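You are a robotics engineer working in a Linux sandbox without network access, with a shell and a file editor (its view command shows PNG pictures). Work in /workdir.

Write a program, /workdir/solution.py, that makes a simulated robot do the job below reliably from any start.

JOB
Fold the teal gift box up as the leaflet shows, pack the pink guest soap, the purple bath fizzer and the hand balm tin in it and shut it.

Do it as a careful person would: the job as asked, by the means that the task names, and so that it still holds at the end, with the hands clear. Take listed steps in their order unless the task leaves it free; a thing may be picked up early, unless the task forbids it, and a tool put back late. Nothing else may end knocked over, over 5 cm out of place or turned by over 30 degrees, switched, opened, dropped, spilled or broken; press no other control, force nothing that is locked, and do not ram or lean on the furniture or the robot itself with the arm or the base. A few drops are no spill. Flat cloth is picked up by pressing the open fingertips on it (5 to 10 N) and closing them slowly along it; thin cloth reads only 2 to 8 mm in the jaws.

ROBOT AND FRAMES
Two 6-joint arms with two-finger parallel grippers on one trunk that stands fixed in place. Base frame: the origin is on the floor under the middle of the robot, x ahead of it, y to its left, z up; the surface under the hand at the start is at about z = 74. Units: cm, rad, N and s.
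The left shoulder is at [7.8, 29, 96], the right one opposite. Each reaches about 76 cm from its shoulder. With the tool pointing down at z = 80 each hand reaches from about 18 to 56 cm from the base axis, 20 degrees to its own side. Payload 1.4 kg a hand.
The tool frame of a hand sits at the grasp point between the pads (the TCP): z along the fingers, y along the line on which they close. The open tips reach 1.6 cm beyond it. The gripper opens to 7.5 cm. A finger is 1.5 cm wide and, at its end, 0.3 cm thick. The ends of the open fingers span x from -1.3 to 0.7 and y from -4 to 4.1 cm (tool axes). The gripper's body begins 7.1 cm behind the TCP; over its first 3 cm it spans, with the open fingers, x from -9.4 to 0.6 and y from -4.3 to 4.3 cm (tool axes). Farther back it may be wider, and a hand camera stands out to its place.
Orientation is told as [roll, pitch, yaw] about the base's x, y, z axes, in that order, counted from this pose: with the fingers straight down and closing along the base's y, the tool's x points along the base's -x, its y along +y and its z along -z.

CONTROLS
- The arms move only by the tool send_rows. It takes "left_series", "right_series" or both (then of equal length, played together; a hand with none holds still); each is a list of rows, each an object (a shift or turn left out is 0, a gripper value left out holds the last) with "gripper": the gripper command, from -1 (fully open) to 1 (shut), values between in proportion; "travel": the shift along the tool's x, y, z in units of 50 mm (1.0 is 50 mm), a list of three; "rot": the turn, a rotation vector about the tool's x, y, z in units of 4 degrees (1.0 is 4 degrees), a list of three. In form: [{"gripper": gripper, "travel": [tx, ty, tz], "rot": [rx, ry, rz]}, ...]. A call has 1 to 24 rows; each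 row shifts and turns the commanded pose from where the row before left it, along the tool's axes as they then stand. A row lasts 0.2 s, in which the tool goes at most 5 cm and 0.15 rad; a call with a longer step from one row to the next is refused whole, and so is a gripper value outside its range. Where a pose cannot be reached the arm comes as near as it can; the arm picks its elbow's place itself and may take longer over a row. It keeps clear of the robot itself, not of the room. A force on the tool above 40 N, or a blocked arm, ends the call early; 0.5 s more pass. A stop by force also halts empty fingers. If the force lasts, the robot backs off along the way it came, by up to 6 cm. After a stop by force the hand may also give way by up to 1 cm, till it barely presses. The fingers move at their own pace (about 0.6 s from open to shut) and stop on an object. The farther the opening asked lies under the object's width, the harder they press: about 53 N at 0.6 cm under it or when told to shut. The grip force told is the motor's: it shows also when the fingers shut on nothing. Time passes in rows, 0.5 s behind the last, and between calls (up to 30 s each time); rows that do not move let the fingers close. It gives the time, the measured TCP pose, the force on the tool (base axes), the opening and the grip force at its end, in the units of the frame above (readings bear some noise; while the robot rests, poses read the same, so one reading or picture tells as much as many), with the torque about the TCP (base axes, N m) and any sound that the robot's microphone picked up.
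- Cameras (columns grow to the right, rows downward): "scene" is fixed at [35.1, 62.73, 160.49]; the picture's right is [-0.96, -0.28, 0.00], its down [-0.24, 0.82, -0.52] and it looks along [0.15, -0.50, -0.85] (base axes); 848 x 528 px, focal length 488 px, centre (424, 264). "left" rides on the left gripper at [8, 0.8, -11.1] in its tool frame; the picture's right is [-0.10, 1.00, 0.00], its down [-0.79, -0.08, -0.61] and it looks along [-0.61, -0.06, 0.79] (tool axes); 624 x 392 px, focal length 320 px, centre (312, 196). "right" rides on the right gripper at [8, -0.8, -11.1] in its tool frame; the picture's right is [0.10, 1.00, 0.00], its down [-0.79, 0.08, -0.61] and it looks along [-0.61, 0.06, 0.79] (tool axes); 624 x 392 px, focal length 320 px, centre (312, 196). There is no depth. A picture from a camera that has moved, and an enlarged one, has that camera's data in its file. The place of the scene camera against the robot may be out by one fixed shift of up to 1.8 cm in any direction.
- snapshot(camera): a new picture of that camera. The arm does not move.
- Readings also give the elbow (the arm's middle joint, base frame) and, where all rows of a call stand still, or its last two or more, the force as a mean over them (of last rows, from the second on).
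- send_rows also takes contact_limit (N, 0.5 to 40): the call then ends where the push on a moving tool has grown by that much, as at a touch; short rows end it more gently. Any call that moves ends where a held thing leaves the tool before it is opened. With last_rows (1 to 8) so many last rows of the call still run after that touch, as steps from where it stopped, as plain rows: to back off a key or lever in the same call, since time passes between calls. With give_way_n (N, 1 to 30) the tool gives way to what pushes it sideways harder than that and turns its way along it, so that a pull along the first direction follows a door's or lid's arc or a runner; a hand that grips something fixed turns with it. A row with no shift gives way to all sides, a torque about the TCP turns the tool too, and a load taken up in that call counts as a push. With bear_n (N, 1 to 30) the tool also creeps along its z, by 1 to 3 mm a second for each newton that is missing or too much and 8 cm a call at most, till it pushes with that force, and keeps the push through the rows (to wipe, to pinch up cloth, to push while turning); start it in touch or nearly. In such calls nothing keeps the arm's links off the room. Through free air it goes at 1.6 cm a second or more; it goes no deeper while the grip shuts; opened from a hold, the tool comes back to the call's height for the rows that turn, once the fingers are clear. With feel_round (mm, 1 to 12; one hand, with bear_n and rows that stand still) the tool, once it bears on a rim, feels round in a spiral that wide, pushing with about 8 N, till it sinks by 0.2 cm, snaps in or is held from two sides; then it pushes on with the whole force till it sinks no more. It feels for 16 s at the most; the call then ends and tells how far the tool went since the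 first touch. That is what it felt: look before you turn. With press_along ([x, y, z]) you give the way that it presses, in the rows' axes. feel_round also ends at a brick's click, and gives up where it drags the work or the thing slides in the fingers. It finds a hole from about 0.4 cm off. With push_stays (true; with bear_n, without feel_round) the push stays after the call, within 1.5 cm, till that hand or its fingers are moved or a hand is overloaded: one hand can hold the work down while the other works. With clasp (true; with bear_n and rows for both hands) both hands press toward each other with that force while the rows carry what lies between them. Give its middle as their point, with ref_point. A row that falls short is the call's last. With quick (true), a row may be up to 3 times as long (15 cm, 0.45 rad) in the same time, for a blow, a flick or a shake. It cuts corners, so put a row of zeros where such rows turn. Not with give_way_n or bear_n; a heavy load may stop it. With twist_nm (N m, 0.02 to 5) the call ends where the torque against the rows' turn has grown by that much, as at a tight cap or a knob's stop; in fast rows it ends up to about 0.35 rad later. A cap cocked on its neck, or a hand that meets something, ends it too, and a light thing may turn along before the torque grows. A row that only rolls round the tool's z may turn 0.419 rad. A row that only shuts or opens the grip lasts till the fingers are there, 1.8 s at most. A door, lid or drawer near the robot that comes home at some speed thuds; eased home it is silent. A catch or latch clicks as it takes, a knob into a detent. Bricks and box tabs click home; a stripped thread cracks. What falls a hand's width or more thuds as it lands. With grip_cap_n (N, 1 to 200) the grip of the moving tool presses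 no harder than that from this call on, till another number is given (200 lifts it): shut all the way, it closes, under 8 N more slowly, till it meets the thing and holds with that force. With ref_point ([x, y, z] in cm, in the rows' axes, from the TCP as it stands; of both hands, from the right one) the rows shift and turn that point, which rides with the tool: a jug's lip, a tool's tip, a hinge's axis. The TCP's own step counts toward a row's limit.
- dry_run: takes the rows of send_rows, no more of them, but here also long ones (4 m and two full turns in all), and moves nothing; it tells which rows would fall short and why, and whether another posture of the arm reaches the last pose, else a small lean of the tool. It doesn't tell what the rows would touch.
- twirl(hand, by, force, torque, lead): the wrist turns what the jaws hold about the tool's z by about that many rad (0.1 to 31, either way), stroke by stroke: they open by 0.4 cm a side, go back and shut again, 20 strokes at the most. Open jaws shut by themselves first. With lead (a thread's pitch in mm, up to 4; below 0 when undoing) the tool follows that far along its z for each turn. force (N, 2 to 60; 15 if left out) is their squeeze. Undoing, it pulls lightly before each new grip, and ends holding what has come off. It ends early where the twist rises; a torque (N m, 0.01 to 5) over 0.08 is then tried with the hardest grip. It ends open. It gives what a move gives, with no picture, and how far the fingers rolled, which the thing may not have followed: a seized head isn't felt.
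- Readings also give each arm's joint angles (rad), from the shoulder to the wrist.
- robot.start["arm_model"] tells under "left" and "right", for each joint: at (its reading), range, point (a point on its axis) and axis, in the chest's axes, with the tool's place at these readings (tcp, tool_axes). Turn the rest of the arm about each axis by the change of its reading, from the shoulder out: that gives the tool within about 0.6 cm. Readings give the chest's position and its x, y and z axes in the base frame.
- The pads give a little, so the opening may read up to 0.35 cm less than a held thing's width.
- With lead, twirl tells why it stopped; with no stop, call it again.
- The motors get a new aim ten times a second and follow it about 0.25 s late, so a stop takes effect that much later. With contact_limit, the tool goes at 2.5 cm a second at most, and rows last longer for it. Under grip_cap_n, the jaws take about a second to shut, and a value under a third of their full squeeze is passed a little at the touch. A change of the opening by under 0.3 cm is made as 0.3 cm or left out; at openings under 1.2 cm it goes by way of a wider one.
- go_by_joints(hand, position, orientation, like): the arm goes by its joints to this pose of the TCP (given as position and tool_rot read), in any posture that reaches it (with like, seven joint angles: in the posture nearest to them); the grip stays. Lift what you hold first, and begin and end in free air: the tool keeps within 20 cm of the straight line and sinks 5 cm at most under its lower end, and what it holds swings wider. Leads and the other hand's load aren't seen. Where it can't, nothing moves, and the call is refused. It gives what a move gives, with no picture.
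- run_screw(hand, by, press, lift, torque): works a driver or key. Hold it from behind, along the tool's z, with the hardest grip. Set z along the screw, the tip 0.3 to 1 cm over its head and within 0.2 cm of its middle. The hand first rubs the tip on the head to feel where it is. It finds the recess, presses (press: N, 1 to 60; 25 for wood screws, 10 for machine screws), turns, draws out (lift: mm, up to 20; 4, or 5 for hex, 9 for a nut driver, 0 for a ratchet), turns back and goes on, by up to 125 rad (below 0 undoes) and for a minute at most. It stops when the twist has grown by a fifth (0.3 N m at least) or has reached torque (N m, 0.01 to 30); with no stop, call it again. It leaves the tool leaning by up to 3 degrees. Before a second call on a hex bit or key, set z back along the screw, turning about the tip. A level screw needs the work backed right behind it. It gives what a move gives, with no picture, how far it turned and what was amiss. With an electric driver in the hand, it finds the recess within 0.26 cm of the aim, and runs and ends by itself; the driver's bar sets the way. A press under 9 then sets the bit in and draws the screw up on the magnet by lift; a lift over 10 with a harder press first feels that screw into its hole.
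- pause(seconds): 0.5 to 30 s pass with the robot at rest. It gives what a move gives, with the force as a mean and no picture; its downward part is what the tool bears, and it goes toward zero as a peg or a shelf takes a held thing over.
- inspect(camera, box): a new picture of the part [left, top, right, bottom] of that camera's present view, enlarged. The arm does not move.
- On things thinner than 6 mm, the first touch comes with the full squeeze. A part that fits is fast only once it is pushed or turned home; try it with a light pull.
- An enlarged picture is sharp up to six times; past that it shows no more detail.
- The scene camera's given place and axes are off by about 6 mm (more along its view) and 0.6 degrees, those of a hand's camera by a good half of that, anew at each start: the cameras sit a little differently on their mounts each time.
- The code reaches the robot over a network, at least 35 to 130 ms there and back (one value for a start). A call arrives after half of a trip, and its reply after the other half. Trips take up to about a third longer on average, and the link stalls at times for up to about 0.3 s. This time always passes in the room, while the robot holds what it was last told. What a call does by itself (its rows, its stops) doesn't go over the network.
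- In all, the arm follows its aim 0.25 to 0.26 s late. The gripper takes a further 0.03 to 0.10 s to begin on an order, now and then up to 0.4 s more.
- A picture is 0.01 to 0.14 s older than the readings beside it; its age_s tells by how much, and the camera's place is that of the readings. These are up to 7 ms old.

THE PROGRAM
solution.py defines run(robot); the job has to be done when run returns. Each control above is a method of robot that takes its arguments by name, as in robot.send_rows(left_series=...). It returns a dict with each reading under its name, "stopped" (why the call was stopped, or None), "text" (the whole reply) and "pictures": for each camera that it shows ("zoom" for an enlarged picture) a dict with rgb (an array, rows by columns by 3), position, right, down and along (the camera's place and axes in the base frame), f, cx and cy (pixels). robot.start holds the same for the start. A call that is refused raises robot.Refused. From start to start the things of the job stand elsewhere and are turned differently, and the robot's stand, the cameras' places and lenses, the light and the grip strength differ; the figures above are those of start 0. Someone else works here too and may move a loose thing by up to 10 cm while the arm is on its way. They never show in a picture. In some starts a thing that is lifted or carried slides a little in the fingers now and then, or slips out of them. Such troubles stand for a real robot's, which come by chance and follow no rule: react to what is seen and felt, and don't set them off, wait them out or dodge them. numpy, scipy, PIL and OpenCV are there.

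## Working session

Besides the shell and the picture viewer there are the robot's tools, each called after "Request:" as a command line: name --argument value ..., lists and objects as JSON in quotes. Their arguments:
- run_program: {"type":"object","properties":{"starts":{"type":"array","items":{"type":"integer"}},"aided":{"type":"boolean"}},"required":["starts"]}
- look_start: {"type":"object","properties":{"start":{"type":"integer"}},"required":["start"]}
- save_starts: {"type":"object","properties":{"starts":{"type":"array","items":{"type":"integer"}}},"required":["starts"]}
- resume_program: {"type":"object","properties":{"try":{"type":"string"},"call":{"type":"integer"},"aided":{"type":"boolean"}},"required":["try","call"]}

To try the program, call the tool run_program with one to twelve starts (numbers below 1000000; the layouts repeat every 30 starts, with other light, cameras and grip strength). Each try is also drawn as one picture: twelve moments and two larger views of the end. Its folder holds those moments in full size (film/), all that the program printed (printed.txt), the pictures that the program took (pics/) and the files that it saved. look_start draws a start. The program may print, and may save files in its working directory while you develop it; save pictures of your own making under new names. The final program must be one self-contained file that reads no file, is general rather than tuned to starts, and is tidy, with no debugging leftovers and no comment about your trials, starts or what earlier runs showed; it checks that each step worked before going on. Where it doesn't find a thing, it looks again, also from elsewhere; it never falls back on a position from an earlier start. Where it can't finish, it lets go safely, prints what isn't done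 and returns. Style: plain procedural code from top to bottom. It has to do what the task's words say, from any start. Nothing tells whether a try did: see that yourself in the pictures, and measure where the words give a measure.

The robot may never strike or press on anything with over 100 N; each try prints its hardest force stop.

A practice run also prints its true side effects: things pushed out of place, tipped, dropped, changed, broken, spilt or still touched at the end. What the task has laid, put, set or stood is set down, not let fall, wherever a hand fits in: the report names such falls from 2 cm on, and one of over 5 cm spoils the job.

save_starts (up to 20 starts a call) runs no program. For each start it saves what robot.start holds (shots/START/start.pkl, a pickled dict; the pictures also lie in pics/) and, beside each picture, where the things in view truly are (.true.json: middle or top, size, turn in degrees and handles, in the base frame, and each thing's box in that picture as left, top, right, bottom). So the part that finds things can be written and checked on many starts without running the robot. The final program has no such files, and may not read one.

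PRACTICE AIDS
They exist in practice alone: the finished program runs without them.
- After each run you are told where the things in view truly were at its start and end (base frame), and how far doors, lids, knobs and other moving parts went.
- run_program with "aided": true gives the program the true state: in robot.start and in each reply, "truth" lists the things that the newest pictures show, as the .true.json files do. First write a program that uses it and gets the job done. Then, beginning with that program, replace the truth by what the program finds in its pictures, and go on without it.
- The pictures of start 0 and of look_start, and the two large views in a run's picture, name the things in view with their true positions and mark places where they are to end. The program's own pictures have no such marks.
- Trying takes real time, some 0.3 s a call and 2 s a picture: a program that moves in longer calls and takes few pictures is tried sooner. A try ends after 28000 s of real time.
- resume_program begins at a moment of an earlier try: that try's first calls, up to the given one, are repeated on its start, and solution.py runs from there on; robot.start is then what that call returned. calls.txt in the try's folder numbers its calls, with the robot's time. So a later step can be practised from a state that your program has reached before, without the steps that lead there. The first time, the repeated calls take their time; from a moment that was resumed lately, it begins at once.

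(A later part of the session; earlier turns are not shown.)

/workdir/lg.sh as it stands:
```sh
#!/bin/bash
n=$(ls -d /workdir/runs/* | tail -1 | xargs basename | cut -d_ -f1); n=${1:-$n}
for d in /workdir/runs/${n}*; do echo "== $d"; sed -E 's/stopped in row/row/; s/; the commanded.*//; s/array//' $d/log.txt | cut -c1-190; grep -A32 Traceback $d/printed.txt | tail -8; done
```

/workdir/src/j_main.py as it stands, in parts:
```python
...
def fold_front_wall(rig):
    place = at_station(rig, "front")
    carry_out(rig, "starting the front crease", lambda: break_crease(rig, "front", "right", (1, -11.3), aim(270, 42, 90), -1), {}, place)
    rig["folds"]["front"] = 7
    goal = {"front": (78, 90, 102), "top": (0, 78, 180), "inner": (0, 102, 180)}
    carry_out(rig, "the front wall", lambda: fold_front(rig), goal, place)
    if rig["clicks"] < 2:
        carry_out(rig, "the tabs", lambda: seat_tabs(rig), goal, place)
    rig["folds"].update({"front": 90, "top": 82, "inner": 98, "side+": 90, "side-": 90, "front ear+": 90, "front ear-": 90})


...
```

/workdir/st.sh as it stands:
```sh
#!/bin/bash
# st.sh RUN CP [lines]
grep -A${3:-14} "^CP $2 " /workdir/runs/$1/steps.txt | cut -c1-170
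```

Request:
run_program --starts '[37,48,33,10]' --aided true

```text
start 37: the program ran to its end; ended at 1159 s after 552 calls; force stops 0; side effects: none; picture: runs/068_start37/film.png
truly, at the start (base frame, cm): teal gift box middle [38.5, 31.3, 74.1], turned -35.0 degrees; pink guest soap middle [36.0, -3.5, 75.2], turned 18.0 degrees; teal gift box inside top [38.6, 31.4, 74.3], turned -35.0 degrees; purple bath fizzer middle [45.2, 2.2, 75.1], turned 44.0 degrees; hand balm tin middle [54.6, -18.2, 75.0], turned 67.0 degrees; teal gift box front wall middle [32.2, 22.5, 74.1], turned to -0.0 degrees (shut 90.0, open 0.0); teal gift box wall top middle [30.5, 20.0, 74.1], turned to -0.0 degrees (shut 90.0, open 0.0); teal gift box inner wall middle [28.8, 17.6, 74.1], turned to -0.0 degrees (shut 90.0, open 0.0); teal gift box left front ear middle [22.2, 29.6, 74.1], turned to -0.0 degrees (shut 90.0, open 0.0); teal gift box left side middle [28.4, 38.4, 74.1], turned to 0.0 degrees (shut 90.0, open 0.0); teal gift box right front ear middle [42.3, 15.4, 74.1], turned to -0.0 degrees (shut 90.0, open 0.0); teal gift box right side middle [48.5, 24.2, 74.1], turned to 0.0 degrees (shut 90.0, open 0.0); teal gift box back wall middle [44.8, 40.1, 74.1], turned to -0.0 degrees (shut 90.0, open 0.0); teal gift box left back ear middle [34.7, 47.2, 74.1], turned to 0.0 degrees (shut 90.0, open 0.0); teal gift box right back ear middle [54.7, 32.9, 74.1], turned to 0.0 degrees (shut 90.0, open 0.0); teal gift box lid middle [50.7, 48.5, 74.1], turned to 0.0 degrees (shut 90.0, open 0.0)
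truly, at the end (base frame, cm): teal gift box middle [40.6, -11.6, 74.1], turned 8.0 degrees; pink guest soap middle [40.6, -7.6, 75.5], turned 7.0 degrees; teal gift box inside top [40.5, -11.4, 74.3], turned 8.0 degrees; purple bath fizzer middle [46.0, -13.2, 75.4], turned 37.0 degrees; hand balm tin middle [35.5, -23.4, 75.0], turned 83.0 degrees; teal gift box lid flap middle [36.6, 16.2, 83.3], turned to 57.8 degrees (shut 90.0, open 0.0); teal gift box left side middle [31.0, -13.0, 76.8], turned to 89.3 degrees (shut 90.0, open 0.0); teal gift box left lid wing middle [28.8, 6.9, 80.6], turned to 95.1 degrees (shut 90.0, open 0.0); teal gift box wall top middle [41.7, -19.4, 79.5], turned to 89.2 degrees (shut 90.0, open 0.0); teal gift box inner wall middle [41.6, -19.0, 76.9], turned to 90.0 degrees (shut 90.0, open 0.0); teal gift box front wall middle [41.7, -19.7, 76.8], turned to 89.5 degrees (shut 90.0, open 0.0); teal gift box lid middle [37.7, 8.5, 78.6], turned to -1.9 degrees (shut 90.0, open 0.0); teal gift box left back ear middle [32.7, -4.4, 76.8], turned to 82.1 degrees (shut 90.0, open 0.0); teal gift box right lid wing middle [46.5, 9.5, 80.6], turned to 99.4 degrees (shut 90.0, open 0.0); teal gift box back wall middle [39.0, -1.1, 75.1], turned to 21.1 degrees (shut 90.0, open 0.0); teal gift box right side middle [50.1, -10.2, 76.8], turned to 89.3 degrees (shut 90.0, open 0.0)
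truly, parts that move: teal gift box front wall turns from 90 (shut) to 0 (open) degrees: -0 at the start, -2 to 90.5 on the way, 89.5 at the end; teal gift box wall top turns from 90 (shut) to 0 (open) degrees: -0 at the start, -0.1 to 97.3 on the way, 89.2 at the end; teal gift box inner wall turns from 90 (shut) to 0 (open) degrees: -0 at the start, -0 to 109.2 on the way, 90 at the end; teal gift box left front ear turns from 90 (shut) to 0 (open) degrees: -0 at the start, -76.9 to 152.2 on the way, 89.6 at the end; teal gift box left side turns from 90 (shut) to 0 (open) degrees: 0 at the start, 0 to 160.8 on the way, 89.3 at the end; teal gift box right front ear turns from 90 (shut) to 0 (open) degrees: -0 at the start, -78.9 to 122 on the way, 89.6 at the end; teal gift box right side turns from 90 (shut) to 0 (open) degrees: 0 at the start, 0 to 161.5 on the way, 89.3 at the end; teal gift box back wall turns from 90 (shut) to 0 (open) degrees: -0 at the start, -1.6 to 68.7 on the way, 21.1 at the end
Trouble with the soap: the soap isn't in the fingers.
Trouble with the soap: stopped in row 11 (right hand): the held thing left the tool; the commanded pose is now the measured one.
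Trouble with the fizzer: stopped in row 6 (right hand): the held thing left the tool; the commanded pose is now the measured one.
Trouble with the tabs: the tabs didn't click.
Trouble with a wing: wing- at 14 degrees.
Trouble with a wing: wing- at 59 degrees.
Trouble with the tin: the tin isn't in the fingers.
Trouble with the tin: the tin isn't in the fingers.
Trouble with the tin: the tin isn't in the fingers.
Trouble with the tin: the tin isn't in the fingers.
Stopped, since the tin didn't get to its place. Not done: packing, shutting the box.

start 48: the program ran to its end; ended at 622 s after 312 calls; force stops 0; side effects: none; picture: runs/068_start48/film.png
truly, at the start (base frame, cm): teal gift box middle [41.6, 11.6, 74.1], turned 17.0 degrees; pink guest soap middle [29.4, -14.4, 75.2], turned -113.0 degrees; teal gift box inside top [41.5, 11.8, 74.3], turned 17.0 degrees; purple bath fizzer middle [48.6, -14.2, 75.1], turned 37.0 degrees; hand balm tin middle [52.4, -26.2, 75.0], turned 71.0 degrees; teal gift box left side middle [29.8, 8.0, 74.1], turned to 0.0 degrees (shut 90.0, open 0.0); teal gift box left back ear middle [26.7, 18.3, 74.1], turned to 0.0 degrees (shut 90.0, open 0.0); teal gift box left front ear middle [32.9, -2.3, 74.1], turned to -0.0 degrees (shut 90.0, open 0.0); teal gift box back wall middle [38.4, 22.0, 74.1], turned to -0.0 degrees (shut 90.0, open 0.0); teal gift box front wall middle [44.7, 1.2, 74.1], turned to -0.0 degrees (shut 90.0, open 0.0); teal gift box left lid wing middle [24.5, 28.9, 74.1], turned to 0.0 degrees (shut 90.0, open 0.0); teal gift box wall top middle [45.6, -1.6, 74.1], turned to -0.0 degrees (shut 90.0, open 0.0); teal gift box inner wall middle [46.4, -4.4, 74.1], turned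 to -0.0 degrees (shut 90.0, open 0.0); teal gift box lid middle [35.4, 31.8, 74.1], turned to 0.0 degrees (shut 90.0, open 0.0); teal gift box right side middle [53.3, 15.2, 74.1], turned to 0.0 degrees (shut 90.0, open 0.0); teal gift box right back ear middle [50.2, 25.5, 74.1], turned to 0.0 degrees (shut 90.0, open 0.0)
truly, at the end (base frame, cm): teal gift box middle [39.8, -5.0, 74.2], turned -9.0 degrees; pink guest soap middle [36.4, -37.9, 75.2], turned 179.0 degrees; teal gift box inside top [39.8, -4.8, 74.3], turned -9.0 degrees; purple bath fizzer middle [46.4, -38.3, 75.1], turned 30.0 degrees; hand balm tin middle [54.1, -38.4, 75.0], turned 69.0 degrees; teal gift box left side middle [30.1, -3.5, 76.8], turned to 87.8 degrees (shut 90.0, open 0.0); teal gift box left front ear middle [31.8, -11.9, 76.9], turned to 85.5 degrees (shut 90.0, open 0.0); teal gift box inner wall middle [38.5, -13.7, 79.6], turned to 59.1 degrees (shut 90.0, open 0.0); teal gift box wall top middle [38.1, -16.2, 78.6], turned to 55.8 degrees (shut 90.0, open 0.0); teal gift box left lid wing middle [31.9, 17.9, 74.2], turned to 1.2 degrees (shut 90.0, open 0.0); teal gift box front wall middle [38.3, -14.7, 76.2], turned to 50.8 degrees (shut 90.0, open 0.0); teal gift box left back ear middle [34.2, 4.2, 76.9], turned to 82.1 degrees (shut 90.0, open 0.0); teal gift box right front ear middle [45.4, -14.0, 77.0], turned to 84.1 degrees (shut 90.0, open 0.0); teal gift box lid middle [42.9, 15.9, 74.1], turned to 0.0 degrees (shut 90.0, open 0.0); teal gift box lid flap middle [44.4, 25.7, 74.2], turned to 0.1 degrees (shut 90.0, open 0.0); teal gift box right side middle [49.5, -6.4, 76.8], turned to 86.1 degrees (shut 90.0, open 0.0)
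truly, parts that move: teal gift box left side turns from 90 (shut) to 0 (open) degrees: 0 at the start, 0 to 161.1 on the way, 87.8 at the end; teal gift box left back ear turns from 90 (shut) to 0 (open) degrees: 0 at the start, -77.6 to 157.8 on the way, 82.1 at the end; teal gift box left front ear turns from 90 (shut) to 0 (open) degrees: -0 at the start, -77.6 to 156.7 on the way, 85.5 at the end; teal gift box back wall turns from 90 (shut) to 0 (open) degrees: -0 at the start, -1.5 to 1.5 on the way, -0 at the end; teal gift box front wall turns from 90 (shut) to 0 (open) degrees: -0 at the start, -1.7 to 90.8 on the way, 50.8 at the end; teal gift box left lid wing turns from 90 (shut) to 0 (open) degrees: 0 at the start, 0 to 1.4 on the way, 1.2 at the end; teal gift box wall top turns from 90 (shut) to 0 (open) degrees: -0 at the start, -0.1 to 98.1 on the way, 55.8 at the end; teal gift box inner wall turns from 90 (shut) to 0 (open) degrees: -0 at the start, -0 to 110.6 on the way, 59.1 at the end
Trouble with the fizzer: stopped in row 9 (right hand): the held thing left the tool; the commanded pose is now the measured one.
Trouble with the front wall: front at 48 degrees.
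Trouble with the front wall: the inner wall didn't come down.
Trouble with the front wall: the inner wall didn't come down.
Trouble with the front wall: the inner wall didn't come down.
Stopped, since the front wall didn't work. Not done: the front wall, the lid's creases, packing, shutting the box.

start 33: the program ran to its end; ended at 858 s after 422 calls; force stops 0; side effects: none; picture: runs/068_start33/film.png
truly, at the start (base frame, cm): teal gift box middle [48.8, 18.4, 74.1], turned 22.0 degrees; pink guest soap middle [57.4, -26.8, 75.2], turned -153.0 degrees; teal gift box inside top [48.7, 18.6, 74.3], turned 22.0 degrees; purple bath fizzer middle [56.6, -13.9, 75.1], turned 150.0 degrees; hand balm tin middle [66.9, -18.8, 75.0], turned 170.0 degrees; teal gift box left side middle [37.4, 13.8, 74.1], turned to 0.0 degrees (shut 90.0, open 0.0); teal gift box left front ear middle [41.4, 3.9, 74.1], turned to -0.0 degrees (shut 90.0, open 0.0); teal gift box left back ear middle [33.4, 23.8, 74.1], turned to 0.0 degrees (shut 90.0, open 0.0); teal gift box inner wall middle [55.0, 2.9, 74.1], turned to -0.0 degrees (shut 90.0, open 0.0); teal gift box left lid wing middle [30.4, 34.2, 74.1], turned to 0.0 degrees (shut 90.0, open 0.0); teal gift box wall top middle [54.0, 5.6, 74.1], turned to -0.0 degrees (shut 90.0, open 0.0); teal gift box front wall middle [52.8, 8.4, 74.1], turned to -0.0 degrees (shut 90.0, open 0.0); teal gift box back wall middle [44.8, 28.5, 74.1], turned to -0.0 degrees (shut 90.0, open 0.0); teal gift box lid middle [40.9, 38.0, 74.1], turned to -0.0 degrees (shut 90.0, open 0.0); teal gift box right side middle [60.2, 23.0, 74.1], turned to 0.0 degrees (shut 90.0, open 0.0)
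truly, at the end (base frame, cm): teal gift box left lid wing middle [34.0, -6.5, 77.1], turned to 95.8 degrees (shut 90.0, open 0.0); teal gift box left side middle [33.4, -6.9, 76.8], turned to 89.7 degrees (shut 90.0, open 0.0); teal gift box left back ear middle [36.2, 1.0, 76.8], turned to 89.5 degrees (shut 90.0, open 0.0); teal gift box lid middle [43.0, -6.0, 79.2], turned to 94.3 degrees (shut 90.0, open 0.0); teal gift box wall top middle [43.2, -14.6, 79.5], turned to 79.5 degrees (shut 90.0, open 0.0); teal gift box inner wall middle [43.2, -14.2, 77.0], turned to 99.6 degrees (shut 90.0, open 0.0); teal gift box lid flap middle [43.2, -13.7, 76.7], turned to 85.6 degrees (shut 90.0, open 0.0); teal gift box front wall middle [43.2, -14.9, 76.8], turned to 89.6 degrees (shut 90.0, open 0.0); teal gift box back wall middle [42.9, 1.5, 76.8], turned to 87.8 degrees (shut 90.0, open 0.0); teal gift box right side middle [52.7, -6.5, 76.8], turned to 89.7 degrees (shut 90.0, open 0.0)
truly, parts that move: teal gift box left side turns from 90 (shut) to 0 (open) degrees: 0 at the start, -3.5 to 161.1 on the way, 89.7 at the end; teal gift box left front ear turns from 90 (shut) to 0 (open) degrees: -0 at the start, -78 to 152.8 on the way, 89.6 at the end; teal gift box left back ear turns from 90 (shut) to 0 (open) degrees: 0 at the start, -77.9 to 146.8 on the way, 89.5 at the end; teal gift box inner wall turns from 90 (shut) to 0 (open) degrees: -0 at the start, -0 to 110.3 on the way, 99.6 at the end; teal gift box left lid wing turns from 90 (shut) to 0 (open) degrees: 0 at the start, 0 to 172 on the way, 95.8 at the end; teal gift box wall top turns from 90 (shut) to 0 (open) degrees: -0 at the start, -0.1 to 97 on the way, 79.5 at the end; teal gift box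 front wall turns from 90 (shut) to 0 (open) degrees: -0 at the start, -2.6 to 90.5 on the way, 89.6 at the end; teal gift box back wall turns from 90 (shut) to 0 (open) degrees: -0 at the start, -2.1 to 90.5 on the way, 87.8 at the end
The box is folded, packed and shut.

start 10: the program ran to its end; ended at 987 s after 458 calls; force stops 0; side effects: none; picture: runs/068_start10/film.png
truly, at the start (base frame, cm): teal gift box middle [40.6, 21.3, 74.1], turned 10.0 degrees; pink guest soap middle [43.9, -3.6, 75.2], turned 65.0 degrees; teal gift box inside top [40.6, 21.5, 74.3], turned 10.0 degrees; purple bath fizzer middle [33.0, -14.0, 75.1], turned -59.0 degrees; hand balm tin middle [49.2, -19.0, 75.0], turned 65.0 degrees; teal gift box left side middle [28.5, 19.2, 74.1], turned to 0.0 degrees (shut 90.0, open 0.0); teal gift box left front ear middle [30.4, 8.6, 74.1], turned to -0.0 degrees (shut 90.0, open 0.0); teal gift box front wall middle [42.5, 10.7, 74.1], turned to -0.0 degrees (shut 90.0, open 0.0); teal gift box inner wall middle [43.5, 4.8, 74.1], turned to -0.0 degrees (shut 90.0, open 0.0); teal gift box wall top middle [43.0, 7.7, 74.1], turned to -0.0 degrees (shut 90.0, open 0.0); teal gift box left back ear middle [26.7, 29.8, 74.1], turned to 0.0 degrees (shut 90.0, open 0.0); teal gift box back wall middle [38.8, 32.0, 74.1], turned to -0.0 degrees (shut 90.0, open 0.0); teal gift box right side middle [52.8, 23.5, 74.1], turned to 0.0 degrees (shut 90.0, open 0.0); teal gift box right front ear middle [54.6, 12.9, 74.1], turned to -0.0 degrees (shut 90.0, open 0.0); teal gift box left lid wing middle [25.9, 40.6, 74.1], turned to 0.0 degrees (shut 90.0, open 0.0); teal gift box lid middle [37.0, 42.2, 74.1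], turned to 0.0 degrees (shut 90.0, open 0.0)
truly, at the end (base frame, cm): teal gift box middle [39.4, -7.4, 74.1], turned 5.0 degrees; pink guest soap middle [39.6, -4.3, 75.5], turned 7.0 degrees; teal gift box inside top [39.4, -7.2, 74.3], turned 5.0 degrees; purple bath fizzer middle [44.0, -10.2, 75.4], turned -60.0 degrees; hand balm tin middle [35.3, -28.0, 75.0], turned 98.0 degrees; teal gift box lid flap middle [37.0, 19.8, 84.6], turned to 59.9 degrees (shut 90.0, open 0.0); teal gift box left lid wing middle [28.9, 11.3, 81.4], turned to 99.1 degrees (shut 90.0, open 0.0); teal gift box lid middle [37.7, 12.5, 79.4], turned to -1.3 degrees (shut 90.0, open 0.0); teal gift box right lid wing middle [46.5, 12.8, 81.4], turned to 99.2 degrees (shut 90.0, open 0.0); teal gift box wall top middle [40.1, -15.2, 79.5], turned to 80.1 degrees (shut 90.0, open 0.0); teal gift box front wall middle [40.2, -15.5, 76.8], turned to 89.5 degrees (shut 90.0, open 0.0); teal gift box inner wall middle [40.1, -14.8, 77.0], turned to 99.0 degrees (shut 90.0, open 0.0); teal gift box left side middle [29.8, -8.3, 76.8], turned to 88.7 degrees (shut 90.0, open 0.0); teal gift box left back ear middle [31.9, 0.2, 76.9], turned to 82.7 degrees (shut 90.0, open 0.0); teal gift box back wall middle [38.5, 3.1, 75.3], turned to 24.6 degrees (shut 90.0, open 0.0); teal gift box right back ear middle [45.5, 1.4, 76.9], turned to 81.3 degrees (shut 90.0, open 0.0)
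truly, parts that move: teal gift box left side turns from 90 (shut) to 0 (open) degrees: 0 at the start, 0 to 161.2 on the way, 88.7 at the end; teal gift box left front ear turns from 90 (shut) to 0 (open) degrees: -0 at the start, -78.3 to 155.1 on the way, 89.6 at the end; teal gift box front wall turns from 90 (shut) to 0 (open) degrees: -0 at the start, -1.9 to 90.7 on the way, 89.5 at the end; teal gift box inner wall turns from 90 (shut) to 0 (open) degrees: -0 at the start, -0 to 108.9 on the way, 99 at the end; teal gift box wall top turns from 90 (shut) to 0 (open) degrees: -0 at the start, -0.1 to 97.8 on the way, 80.1 at the end; teal gift box left back ear turns from 90 (shut) to 0 (open) degrees: 0 at the start, -78.2 to 159.7 on the way, 82.7 at the end; teal gift box back wall turns from 90 (shut) to 0 (open) degrees: -0 at the start, -1.5 to 67.5 on the way, 24.6 at the end; teal gift box right side turns from 90 (shut) to 0 (open) degrees: 0 at the start, 0 to 157.8 on the way, 88.7 at the end
Stopped, since the tin didn't get to its place. Not done: packing, shutting the box.
```

```bash
cd /workdir; ./lg.sh | grep -v "^CP" | grep -E "==|!!|^box|END|MISS|FAILED|Error|line|=" | cut -c1-150
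```

```text
== /workdir/runs/068_start10
box [40.5 22.5] 12 off [-0.1 1.2 1.8] edge 23.3 5.0 dq [-2.7 0.4 -0.2 1.5 -1.5 0.5] [1.4 0.3 0.1 -3.5 0.3 2.1] misfit 2.8 13 [5. 23.2 96.4] [95. -52.8
 look152 [40.9 11.3] 15 ag0.95 err[-0.2 -0.3] 0.4 side-=88/88 fe-=-39/-39 be-=-41/-39
 look170 [40.7 11.3] 15 ag0.96 err[-0.2 -0.3] 0.4 side+=87/85 fe+=-34/-35 be+=-36/-35
 look182 [40.7 11.4] 16 ag0.96 err[-0.2 -0.1] -0.3 be+=85/81
 look194 [40.3 11.3] 14 ag0.96 err[-0.2 -0.2] -0.5 fe-=81/82
 look216 [39.4 -6.3] -6 ag0.95 err[-0. -0.3] -0.3 fe+=82/81
 look228 [39.1 -6.3] -6 ag0.95 err[-0.1 -0.3] 0.4 be-=86/83
 look260 [38.4 -6.2] -5 ag0.95 err[-0. -0.3] 0.2 front=92/90 inner=102/108 top=96/70
 look269 [39.4 -6.9] -7 ag0.95 err[-0.1 -0.4] -0.0 top=96/70
 look292 [39.3 -6.9] -7 ag0.94 err[-0.1 -0.4] 0.3 front=91/90 inner=103/99 top=95/80
 look334 [39.3 -7.1] -7 ag0.95 err[-0.2 -0.4] 0.3 back=28/28
 look359 [39.3 -7.1] -7 ag0.95 err[-0.2 -0.4] 0.3 wing-=101/99
 look386 [39.9 -7.4] 6 ag0.94 err[-0.2 -0.3] 0.3 wing+=101/99
 look400 [40.1 -6.5] 8 ag0.94 err[-0.2 -0.3] 0.8 flap=72/60
!! Stopped, since the tin didn't get to its place. Not done: packing, shutting the box.
END wall 1292 cpu 19
== /workdir/runs/068_start33
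box [48.4 19.4] 23 off [-0.4 1. 1.1] edge 31.8 4.5 dq [-0.8 0.4 -0.4 2. 1.5 -2.4] [2. 0.1 -0. -2. 1.7 -1.1] misfit 3.6 13 [4.5 31.8 140.5] [94.5 -58.8
 look125 [41.7 10.8] 16 ag0.99 err[-0.1 0.] -0.1 side-=88/87 fe-=-37/-38 be-=-42/-38
 look143 [41.7 10.8] 16 ag0.99 err[-0.1 0.] -0.1 side+=88/86 be+=-39/-36 fe+=-34/-36
 look155 [41.8 10.9] 16 ag0.99 err[0. 0.] 0.0 be+=85/81
 look167 [41.3 10.7] 15 ag0.99 err[-0.1 0.] -0.2 fe-=78/81
 look189 [40.5 -6.5] -18 ag0.99 err[0.1 -0.] 0.3 fe+=82/81
 look201 [40.4 -6.4] -18 ag0.99 err[0.2 -0.1] 0.4 be-=82/80
 look233 [40.4 -6.5] -17 ag0.99 err[0.1 -0.1] 0.7 inner=101/109 top=90/70 front=89/90
 look248 [40.6 -6.5] -17 ag0.99 err[0.1 -0.1] 0.9 inner=102/100 top=90/80 front=89/90
 MISS right 1.2 [0.95, 1.0, 0.57, 1.45, 1.57, -0.33] break_crease:6<carry_out:7
 look290 [40.1 -6.6] -18 ag0.99 err[0. -0.3] 0.3 back=29/29
 look311 [40. -6.7] -18 ag0.99 err[-0.1 -0.2] 0.3 wing-=98/96
 look336 [40.3 -7.6] 7 ag0.99 err[-0.2 -0.4] -0.4 wing+=100/100
 look350 [40.3 -7.6] 7 ag0.99 err[-0.2 -0.3] -0.5 flap=66/62
 look422 [43. -6.] 2 ag0.99 err[-0.1 -0.3] -0.2 back=90/88 lid=92/94 flap=58/86
!! The box is folded, packed and shut.
END wall 1207 cpu 22
== /workdir/runs/068_start37
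 MISS left 0.4 [-0.06, 0.66, 1.45, 1.45, 1.6, -0.06] transit:11<survey:13
box [39.3 30.9] -36 off [0.8 -0.4 -1.3] edge 18.8 0.5 dq [0.1 -0.3 0. -1.8 -0.7 2.9] [-1.4 0.8 -0.3 1.9 1.3 2.] misfit 5.3 12 [0.5 18.8 45.3] [90.5 -4
!! Trouble with the soap: the soap isn't in the fingers.
!! Trouble with the soap: row 11 (right hand): the held thing left the tool
!! Trouble with the fizzer: row 6 (right hand): the held thing left the tool
 look169 [41.4 10.5] 15 ag0.97 err[-0. -0.3] 0.3 fe-=-38/-38 side-=88/88 be-=-39/-38
 look191 [41.4 10.4] 15 ag0.97 err[-0.1 -0.3] 0.3 fe+=-39/-39 side+=92/89 be+=-40/-39
 look203 [41.2 10.4] 15 ag0.97 err[-0.1 -0.3] 0.3 be+=83/81
 look215 [40.9 10.3] 13 ag0.97 err[-0.1 -0.2] 0.8 fe-=82/82
 look237 [39.4 -6.7] -7 ag0.97 err[0.1 -0.2] 0.7 fe+=82/81
 look249 [39. -6.7] -6 ag0.97 err[0.1 -0.3] 0.3 be-=88/83
 look281 [38.9 -6.5] -5 ag0.96 err[0.1 -0.3] -0.1 front=90/90 top=34/70 inner=102/108
 look315 [38.7 -6.1] -5 ag0.97 err[0.2 -0.2] 1.2 front=90/90 top=33/77 inner=106/102
!! Trouble with the tabs: the tabs didn't click.
 look330 [38.6 -5.8] -5 ag0.97 err[0.2 -0.2] 0.5 front=89/90 top=38/80 inner=107/99
 look372 [38.5 -6.3] -5 ag0.97 err[0. -0.4] 0.5 back=29/28
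 look386 [38.5 -6.4] -5 ag0.97 err[0. -0.4] 0.3 wing-=14/15
!! Trouble with a wing: wing- at 14 degrees.
 look413 [38.2 -5.9] -8 ag0.97 err[0. -0.4] 0.3 wing-=59/56
!! Trouble with a wing: wing- at 59 degrees.
 look440 [39.5 -6.8] -7 ag0.96 err[0. -0.4] 0.3 wing-=95/95
 look465 [40. -7.7] 6 ag0.97 err[0.1 -0.4] 0.8 wing+=100/100
 look478 [39.9 -7.] 6 ag0.97 err[0. -0.4] 0.7 flap=64/58
!! Trouble with the tin: the tin isn't in the fingers.
!! Trouble with the tin: the tin isn't in the fingers.
!! Trouble with the tin: the tin isn't in the fingers.
!! Trouble with the tin: the tin isn't in the fingers.
!! Stopped, since the tin didn't get to its place. Not done: packing, shutting the box.
END wall 1492 cpu 23
== /workdir/runs/068_start48
 MISS right 0.9 [0.95, 1.02, 0.72, 1.24, 1.77, 1.93] transit:11<survey:13
box [40.7 12.1] 18 off [-0.9 0.5 1.] edge 18.8 1.0 dq [-1.4 0.3 0.2 3.1 1. 6.3] [0.4 0.2 0.3 0.1 -1.4 -5.3] misfit 1.8 14 [1. 18.8 22.9] [91. -58.2 28
!! Trouble with the fizzer: row 9 (right hand): the held thing left the tool
 look126 [40.6 12.] 18 ag0.96 err[-0.1 -0.1] -0.6 side-=87/87 be-=-39/-38 fe-=-37/-38
 look147 [40.6 12.1] 19 ag0.96 err[-0.1 -0.] -0.3 side+=88/85 be+=-37/-34 fe+=-32/-34
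 look159 [40.5 12.1] 19 ag0.96 err[-0.2 0.] -0.1 be+=85/81
 look171 [40.1 12.] 18 ag0.96 err[-0.1 -0.] -0.2 fe-=83/83
 look193 [39.7 -6.4] -6 ag0.96 err[-0. -0.1] 0.7 fe+=83/81
 look205 [39.6 -6.4] -6 ag0.96 err[0. -0.] -0.0 be-=85/83
 look237 [36.8 -7.6] -7 ag0.96 err[0.1 0.] 0.8 front=48/51 top=54/54 inner=60/59
!! Trouble with the front wall: front at 48 degrees.
 look268 [39.1 -5.8] -7 ag0.96 err[0. 0.1] 0.7 front=54/51 top=72/56 inner=36/58
!! Trouble with the front wall: the inner wall didn't come down.
 look290 [39.2 -5.] -7 ag0.96 err[0. -0.1] -0.3 front=50/51 top=76/56 inner=36/59
!! Trouble with the front wall: the inner wall didn't come down.
 look312 [39.1 -4.5] -7 ag0.96 err[-0. -0.] 0.7 front=50/51 top=76/56 inner=36/59
!! Trouble with the front wall: the inner wall didn't come down.
!! Stopped, since the front wall didn't work. Not done: the front wall, the lid's creases, packing, shutting the box.
END wall 782 cpu 12
```

```bash
cd /workdir && ./st.sh 068_start37 4.3 34 | sed 's/ t0//; s/seat_tabs//' | cut -c1-100; ./st.sh 068_start37 6.0 200 | grep -vE "thing.*(None|soap|fizzer)" | sed 's/ t0//; s/array//' | cut -c1-130 | head -50
```

```text
CP 4.3 call 281 t594 the tabs
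 599 :6 R[-0.1 -7.6 2.7] F[0.6 0.1 -2.2] box[-0.1 0.3] 0 
 grip right 0.97
 604 :12 R[-0. -7.6 2.4] F[0.2 0.1 -13.6] box[-0.1 0.5] 0 
 605 :12 R[0. -7.5 2.3] F[0.1 0.1 -17.1] box[-0.1 0.5] 0 
 607 :12 R[-0.5 -7.7 1.] F[-0.8 -0.9 -14.2] box[-0.2 0.4] -1 top=70
 608 :12 R[-0.6 -7.8 0.1] F[-0.5 -0.6 -19.2] box[-0.3 0.3] -1 
 610 :13 R[-0.7 -7.8 0.1] F[0.2 0.1 -0.5] box[-0.3 0.3] -1 
 612 :6 R[3. -7.7 2.7] F[0.2 0.2 -1.9] box[-0.4 0.6] -1 
 grip right 0.97
 618 :12 R[3. -7.6 2.3] F[-0.1 -0.2 -12.4] box[-0.3 0.5] -1 
 619 :12 R[2.9 -7.7 1.5] F[-0.6 -0.5 -13.5] box[-0.3 0.5] -1 
 621 :12 R[2.6 -7.9 0.1] F[-1.2 -0.8 -14.4] box[-0.4 0.4] -1 top=74 inner=106
 622 :13 R[2.6 -7.9 0.1] F[-0.1 -0.1 -0.1] box[-0.4 0.4] -1 
 625 :6 R[-3. -7.6 2.6] F[0.3 -0. -1.3] box[-0.4 0.4] -1 inner=104
 grip right 0.87
 630 :12 R[-3.1 -7.5 2.3] F[0.2 0.1 -13.4] box[-0.4 0.5] -1 top=76
 632 :12 R[-3.1 -7.6 2.3] F[0.3 0.3 -17.5] box[-0.4 0.5] -1 
 633 :12 R[-3.1 -7.6 2.3] F[0.3 0.4 -21.6] box[-0.4 0.5] -1 
 634 :12 R[-3.1 -7.6 2.3] F[0.4 0.5 -24.9] box[-0.4 0.5] -1 
 636 :12 R[-3.3 -7.7 2.2] F[0.2 0.4 -27.2] box[-0.4 0.5] -1 
 637 :12 R[-3.4 -7.8 1.9] F[0.1 0.4 -29.4] box[-0.4 0.5] -1 
 638 :13 R[-3.1 -7.7 2.4] F[0.4 0.4 -3.4] box[-0.4 0.5] -1 
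 642 retreat:2 R[-5.5 -7.8 9.6] F[-0. -0.3 1.5] box[-0.4 0.5] -1 inner=102
 look315 [38.7 -6.1] -5 ag0.97 err[0.2 -0.2] 1.2 front=90/90 top=33/77 inner=106/102
!! Trouble with the tabs: the tabs didn't click.
 650 :6 R[-0.1 -7.5 2.6] F[0.2 -0.1 -1.2] box[-0.2 0.2] -1 
 grip right 0.89
 656 :12 R[-0.1 -7.6 2.3] F[0.1 0.1 -13.5] box[-0.3 0.5] -0 top=78
 657 :12 R[-0.1 -7.6 2.3] F[0.2 0.2 -17.6] box[-0.3 0.5] -0 
 659 :12 R[-0.1 -7.6 2.2] F[0.4 0.4 -21.7] box[-0.3 0.5] -0 
 660 :12 R[-0.2 -7.6 2.2] F[0.4 0.5 -24.7] box[-0.3 0.5] -0 
 661 :12 R[-0.4 -7.6 2.1] F[0.3 0.4 -27.3] box[-0.3 0.5] -0 
 SOUND 662.5 heard: click, click
 662 :12 R[-0.5 -7.8 1.8] F[0.1 0.3 -29.2] box[-0.3 0.5] -0 top=80 inner=100
CP 6.0 call 478 t1002 pack
 thing480 tin (([45.5, -36.3]), 0, 591) err [-0.5 -0.9 -0.]
 1010 carry:18 R[-7.1 -28.9 0.9] F[0.3 0.1 -1.5] box[-0. 0.4] -1 flap=58
 grip right 5.0
 1017 carry:21 R[-0.4 3.2 7.6] F[-0.8 -0.4 1.8] box[-0. 0.4] -1 
 1019 carry:22 R[-0.4 3.4 1.] F[0. 0. -1.6] box[-0. 0.4] -1 
 1022 carry:24 R[-0.3 3.2 8.5] F[-0.5 -0.2 1.9] box[-0. 0.4] -1 
 thing490 tin (([45.4, -36.2]), 0, 590) err [-0.6 -0.8 -0.]
 1032 carry:18 R[10.7 -30.7 1.] F[-0. 0.2 -1.1] box[-0. 0.4] -1 
 grip right 4.71
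 1038 carry:21 R[4. -2.8 7.8] F[-0. -0.1 0.5] box[-0. 0.4] -1 
 1041 carry:22 R[3.9 -2.7 1.] F[0. -0.1 -1.7] box[-0. 0.4] -1 
 1043 carry:24 R[3.8 -2.8 8.2] F[-0.4 -0.3 2.6] box[-0. 0.4] -1 
 thing500 tin (([45.4, -36.1]), 0, 597) err [-0.6 -0.8 -0.]
 stroke right [45.1 -35.5] [40.4 -26.7] lean 8
 1055 stroke:6 R[-2.4 -18.9 1.8] F[-0.3 1. -3.3] box[-0. 0.4] -1 
 1056 stroke:8 R[-2.6 -19.1 6.4] F[-0.3 -0. 2.1] box[-0. 0.4] -1 
 thing505 tin (([40.3, -26.7]), 0, 733) err [-0.7 -0.9 -0.]
 stroke right [40. -26.1] [36.5 -16.7] lean 8
 1067 stroke:6 R[-4.7 -8.9 1.9] F[-0.4 2. -3.2] box[0. 1.5] -4 
 1068 stroke:8 R[-4.8 -9. 6.3] F[-0.5 -0.3 3.1] box[0. 1.5] -4 
 thing510 tin (([36.9, -17.2]), 0, 750) err [-0.4 -0.7 -0.]
 thing512 tin (([37.1, -16.8]), 0, 4263) err [-0.1 -0.3 -0.]
 1077 carry:18 R[-3.6 -9.4 0.9] F[0.2 -0.1 -0.9] box[0. 1.5] -4 
 grip right 6.08
!! Trouble with the tin: the tin isn't in the fingers.
 1085 retreat:2 R[-5.9 -9.4 7.9] F[-1.1 -0.7 4.2] box[-0.6 1.5] 2 
 thing518 tin (([37.3, -17.1]), 0, 900) err [-0.1 -0.2 -0.]
 thing520 tin (([37.3, -17.4]), 0, 4543) err [-0.1 -0.5 -0.]
 1092 carry:18 R[-3.4 -9.9 0.8] F[-0.2 -0.1 -0.] box[-0.6 1.5] 2 
 grip right 6.06
!! Trouble with the tin: the tin isn't in the fingers.
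 1100 retreat:2 R[-5.8 -9.9 7.7] F[-1.1 -0.7 4.8] box[-0.7 1.1] 4 
 thing526 tin (([37.4, -17.6]), 0, 902) err [-0.1 -0.3 -0.]
 thing528 tin (([37.5, -17.8]), 0, 4422) err [-0.1 -0.5 -0.]
 1108 carry:18 R[-3.4 -10.3 0.8] F[0. 0.1 -0.5] box[-0.7 1.1] 4 
 grip right 6.06
!! Trouble with the tin: the tin isn't in the fingers.
 1116 retreat:2 R[-5.7 -10.4 7.9] F[-0.7 -0.4 3.3] box[-0.7 0.8] 4 inner=98
 thing534 tin (([37.5, -18.]), 0, 896) err [-0.1 -0.4 -0.]
 thing536 tin (([37.5, -18.1]), 0, 4514) err [-0.1 -0.5 -0.]
 1126 carry:18 R[-2.8 -10. 4.8] F[4.6 0.9 -24.5] box[3.2 -3.2] -21 front=90 top=86 inner=93 back=23
 grip right 5.32
 1135 carry:21 R[-1.7 -3.3 7.8] F[-0.3 0.3 0.8] box[3.5 -4.5] -32 top=91 inner=89 back=21
 1137 carry:22 R[-1.8 -3. 0.7] F[-0.1 0.2 -0.3] box[3.5 -4.5] -32 
 1140 carry:24 R[-1.8 -3. 8.4] F[-0.6 -0.2 2.8] box[3.5 -4.5] -32 
 thing544 tin (([37.8, -20.7]), 0, 891) err [0. -0.4 -0.]
 thing546 tin (([37.7, -20.8]), 0, 4830) err [-0.1 -0.5 -0.]
 1148 carry:18 R[-2.9 -12.8 0.8] F[-0.1 -1.4 0.2] box[3.3 -4.8] -31 lid=-2
 grip right 0.91
```

```bash
cd /workdir; ls; wc -l src/*.py; ls runs | tail -8
```

```text
a.png
all.png
b.png
build.py
clear.py
d2.py
d3.py
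d4.py
design.py
dev.py
ed.py
exp.py
exp_lid.py
exph.py
exph_old.py
harness.py
kin1.py
kin2.py
kin3.py
kk.py
lg.sh
lk.py
lkall.py
mock.py
mockall.sh
mont.py
o1.txt
o2.txt
obs.pkl
obs2.pkl
old
pics
plat.py
rect.py
rect2.py
rs.sh
runs
shape.py
shots
solution.py
src
st.sh
start0
stiff.py
t.py
tips.py
tt.py
vm.py
  179 src/a_core.py
   93 src/b_model.py
  162 src/c_vis.py
  207 src/d_move.py
  133 src/e_cal.py
  115 src/f_look.py
  172 src/g_table.py
  201 src/h_things.py
  372 src/i_fold.py
  108 src/j_main.py
 1742 total
064_start30
065_start30
066_start30
067_start30
068_start10
068_start33
068_start37
068_start48
```

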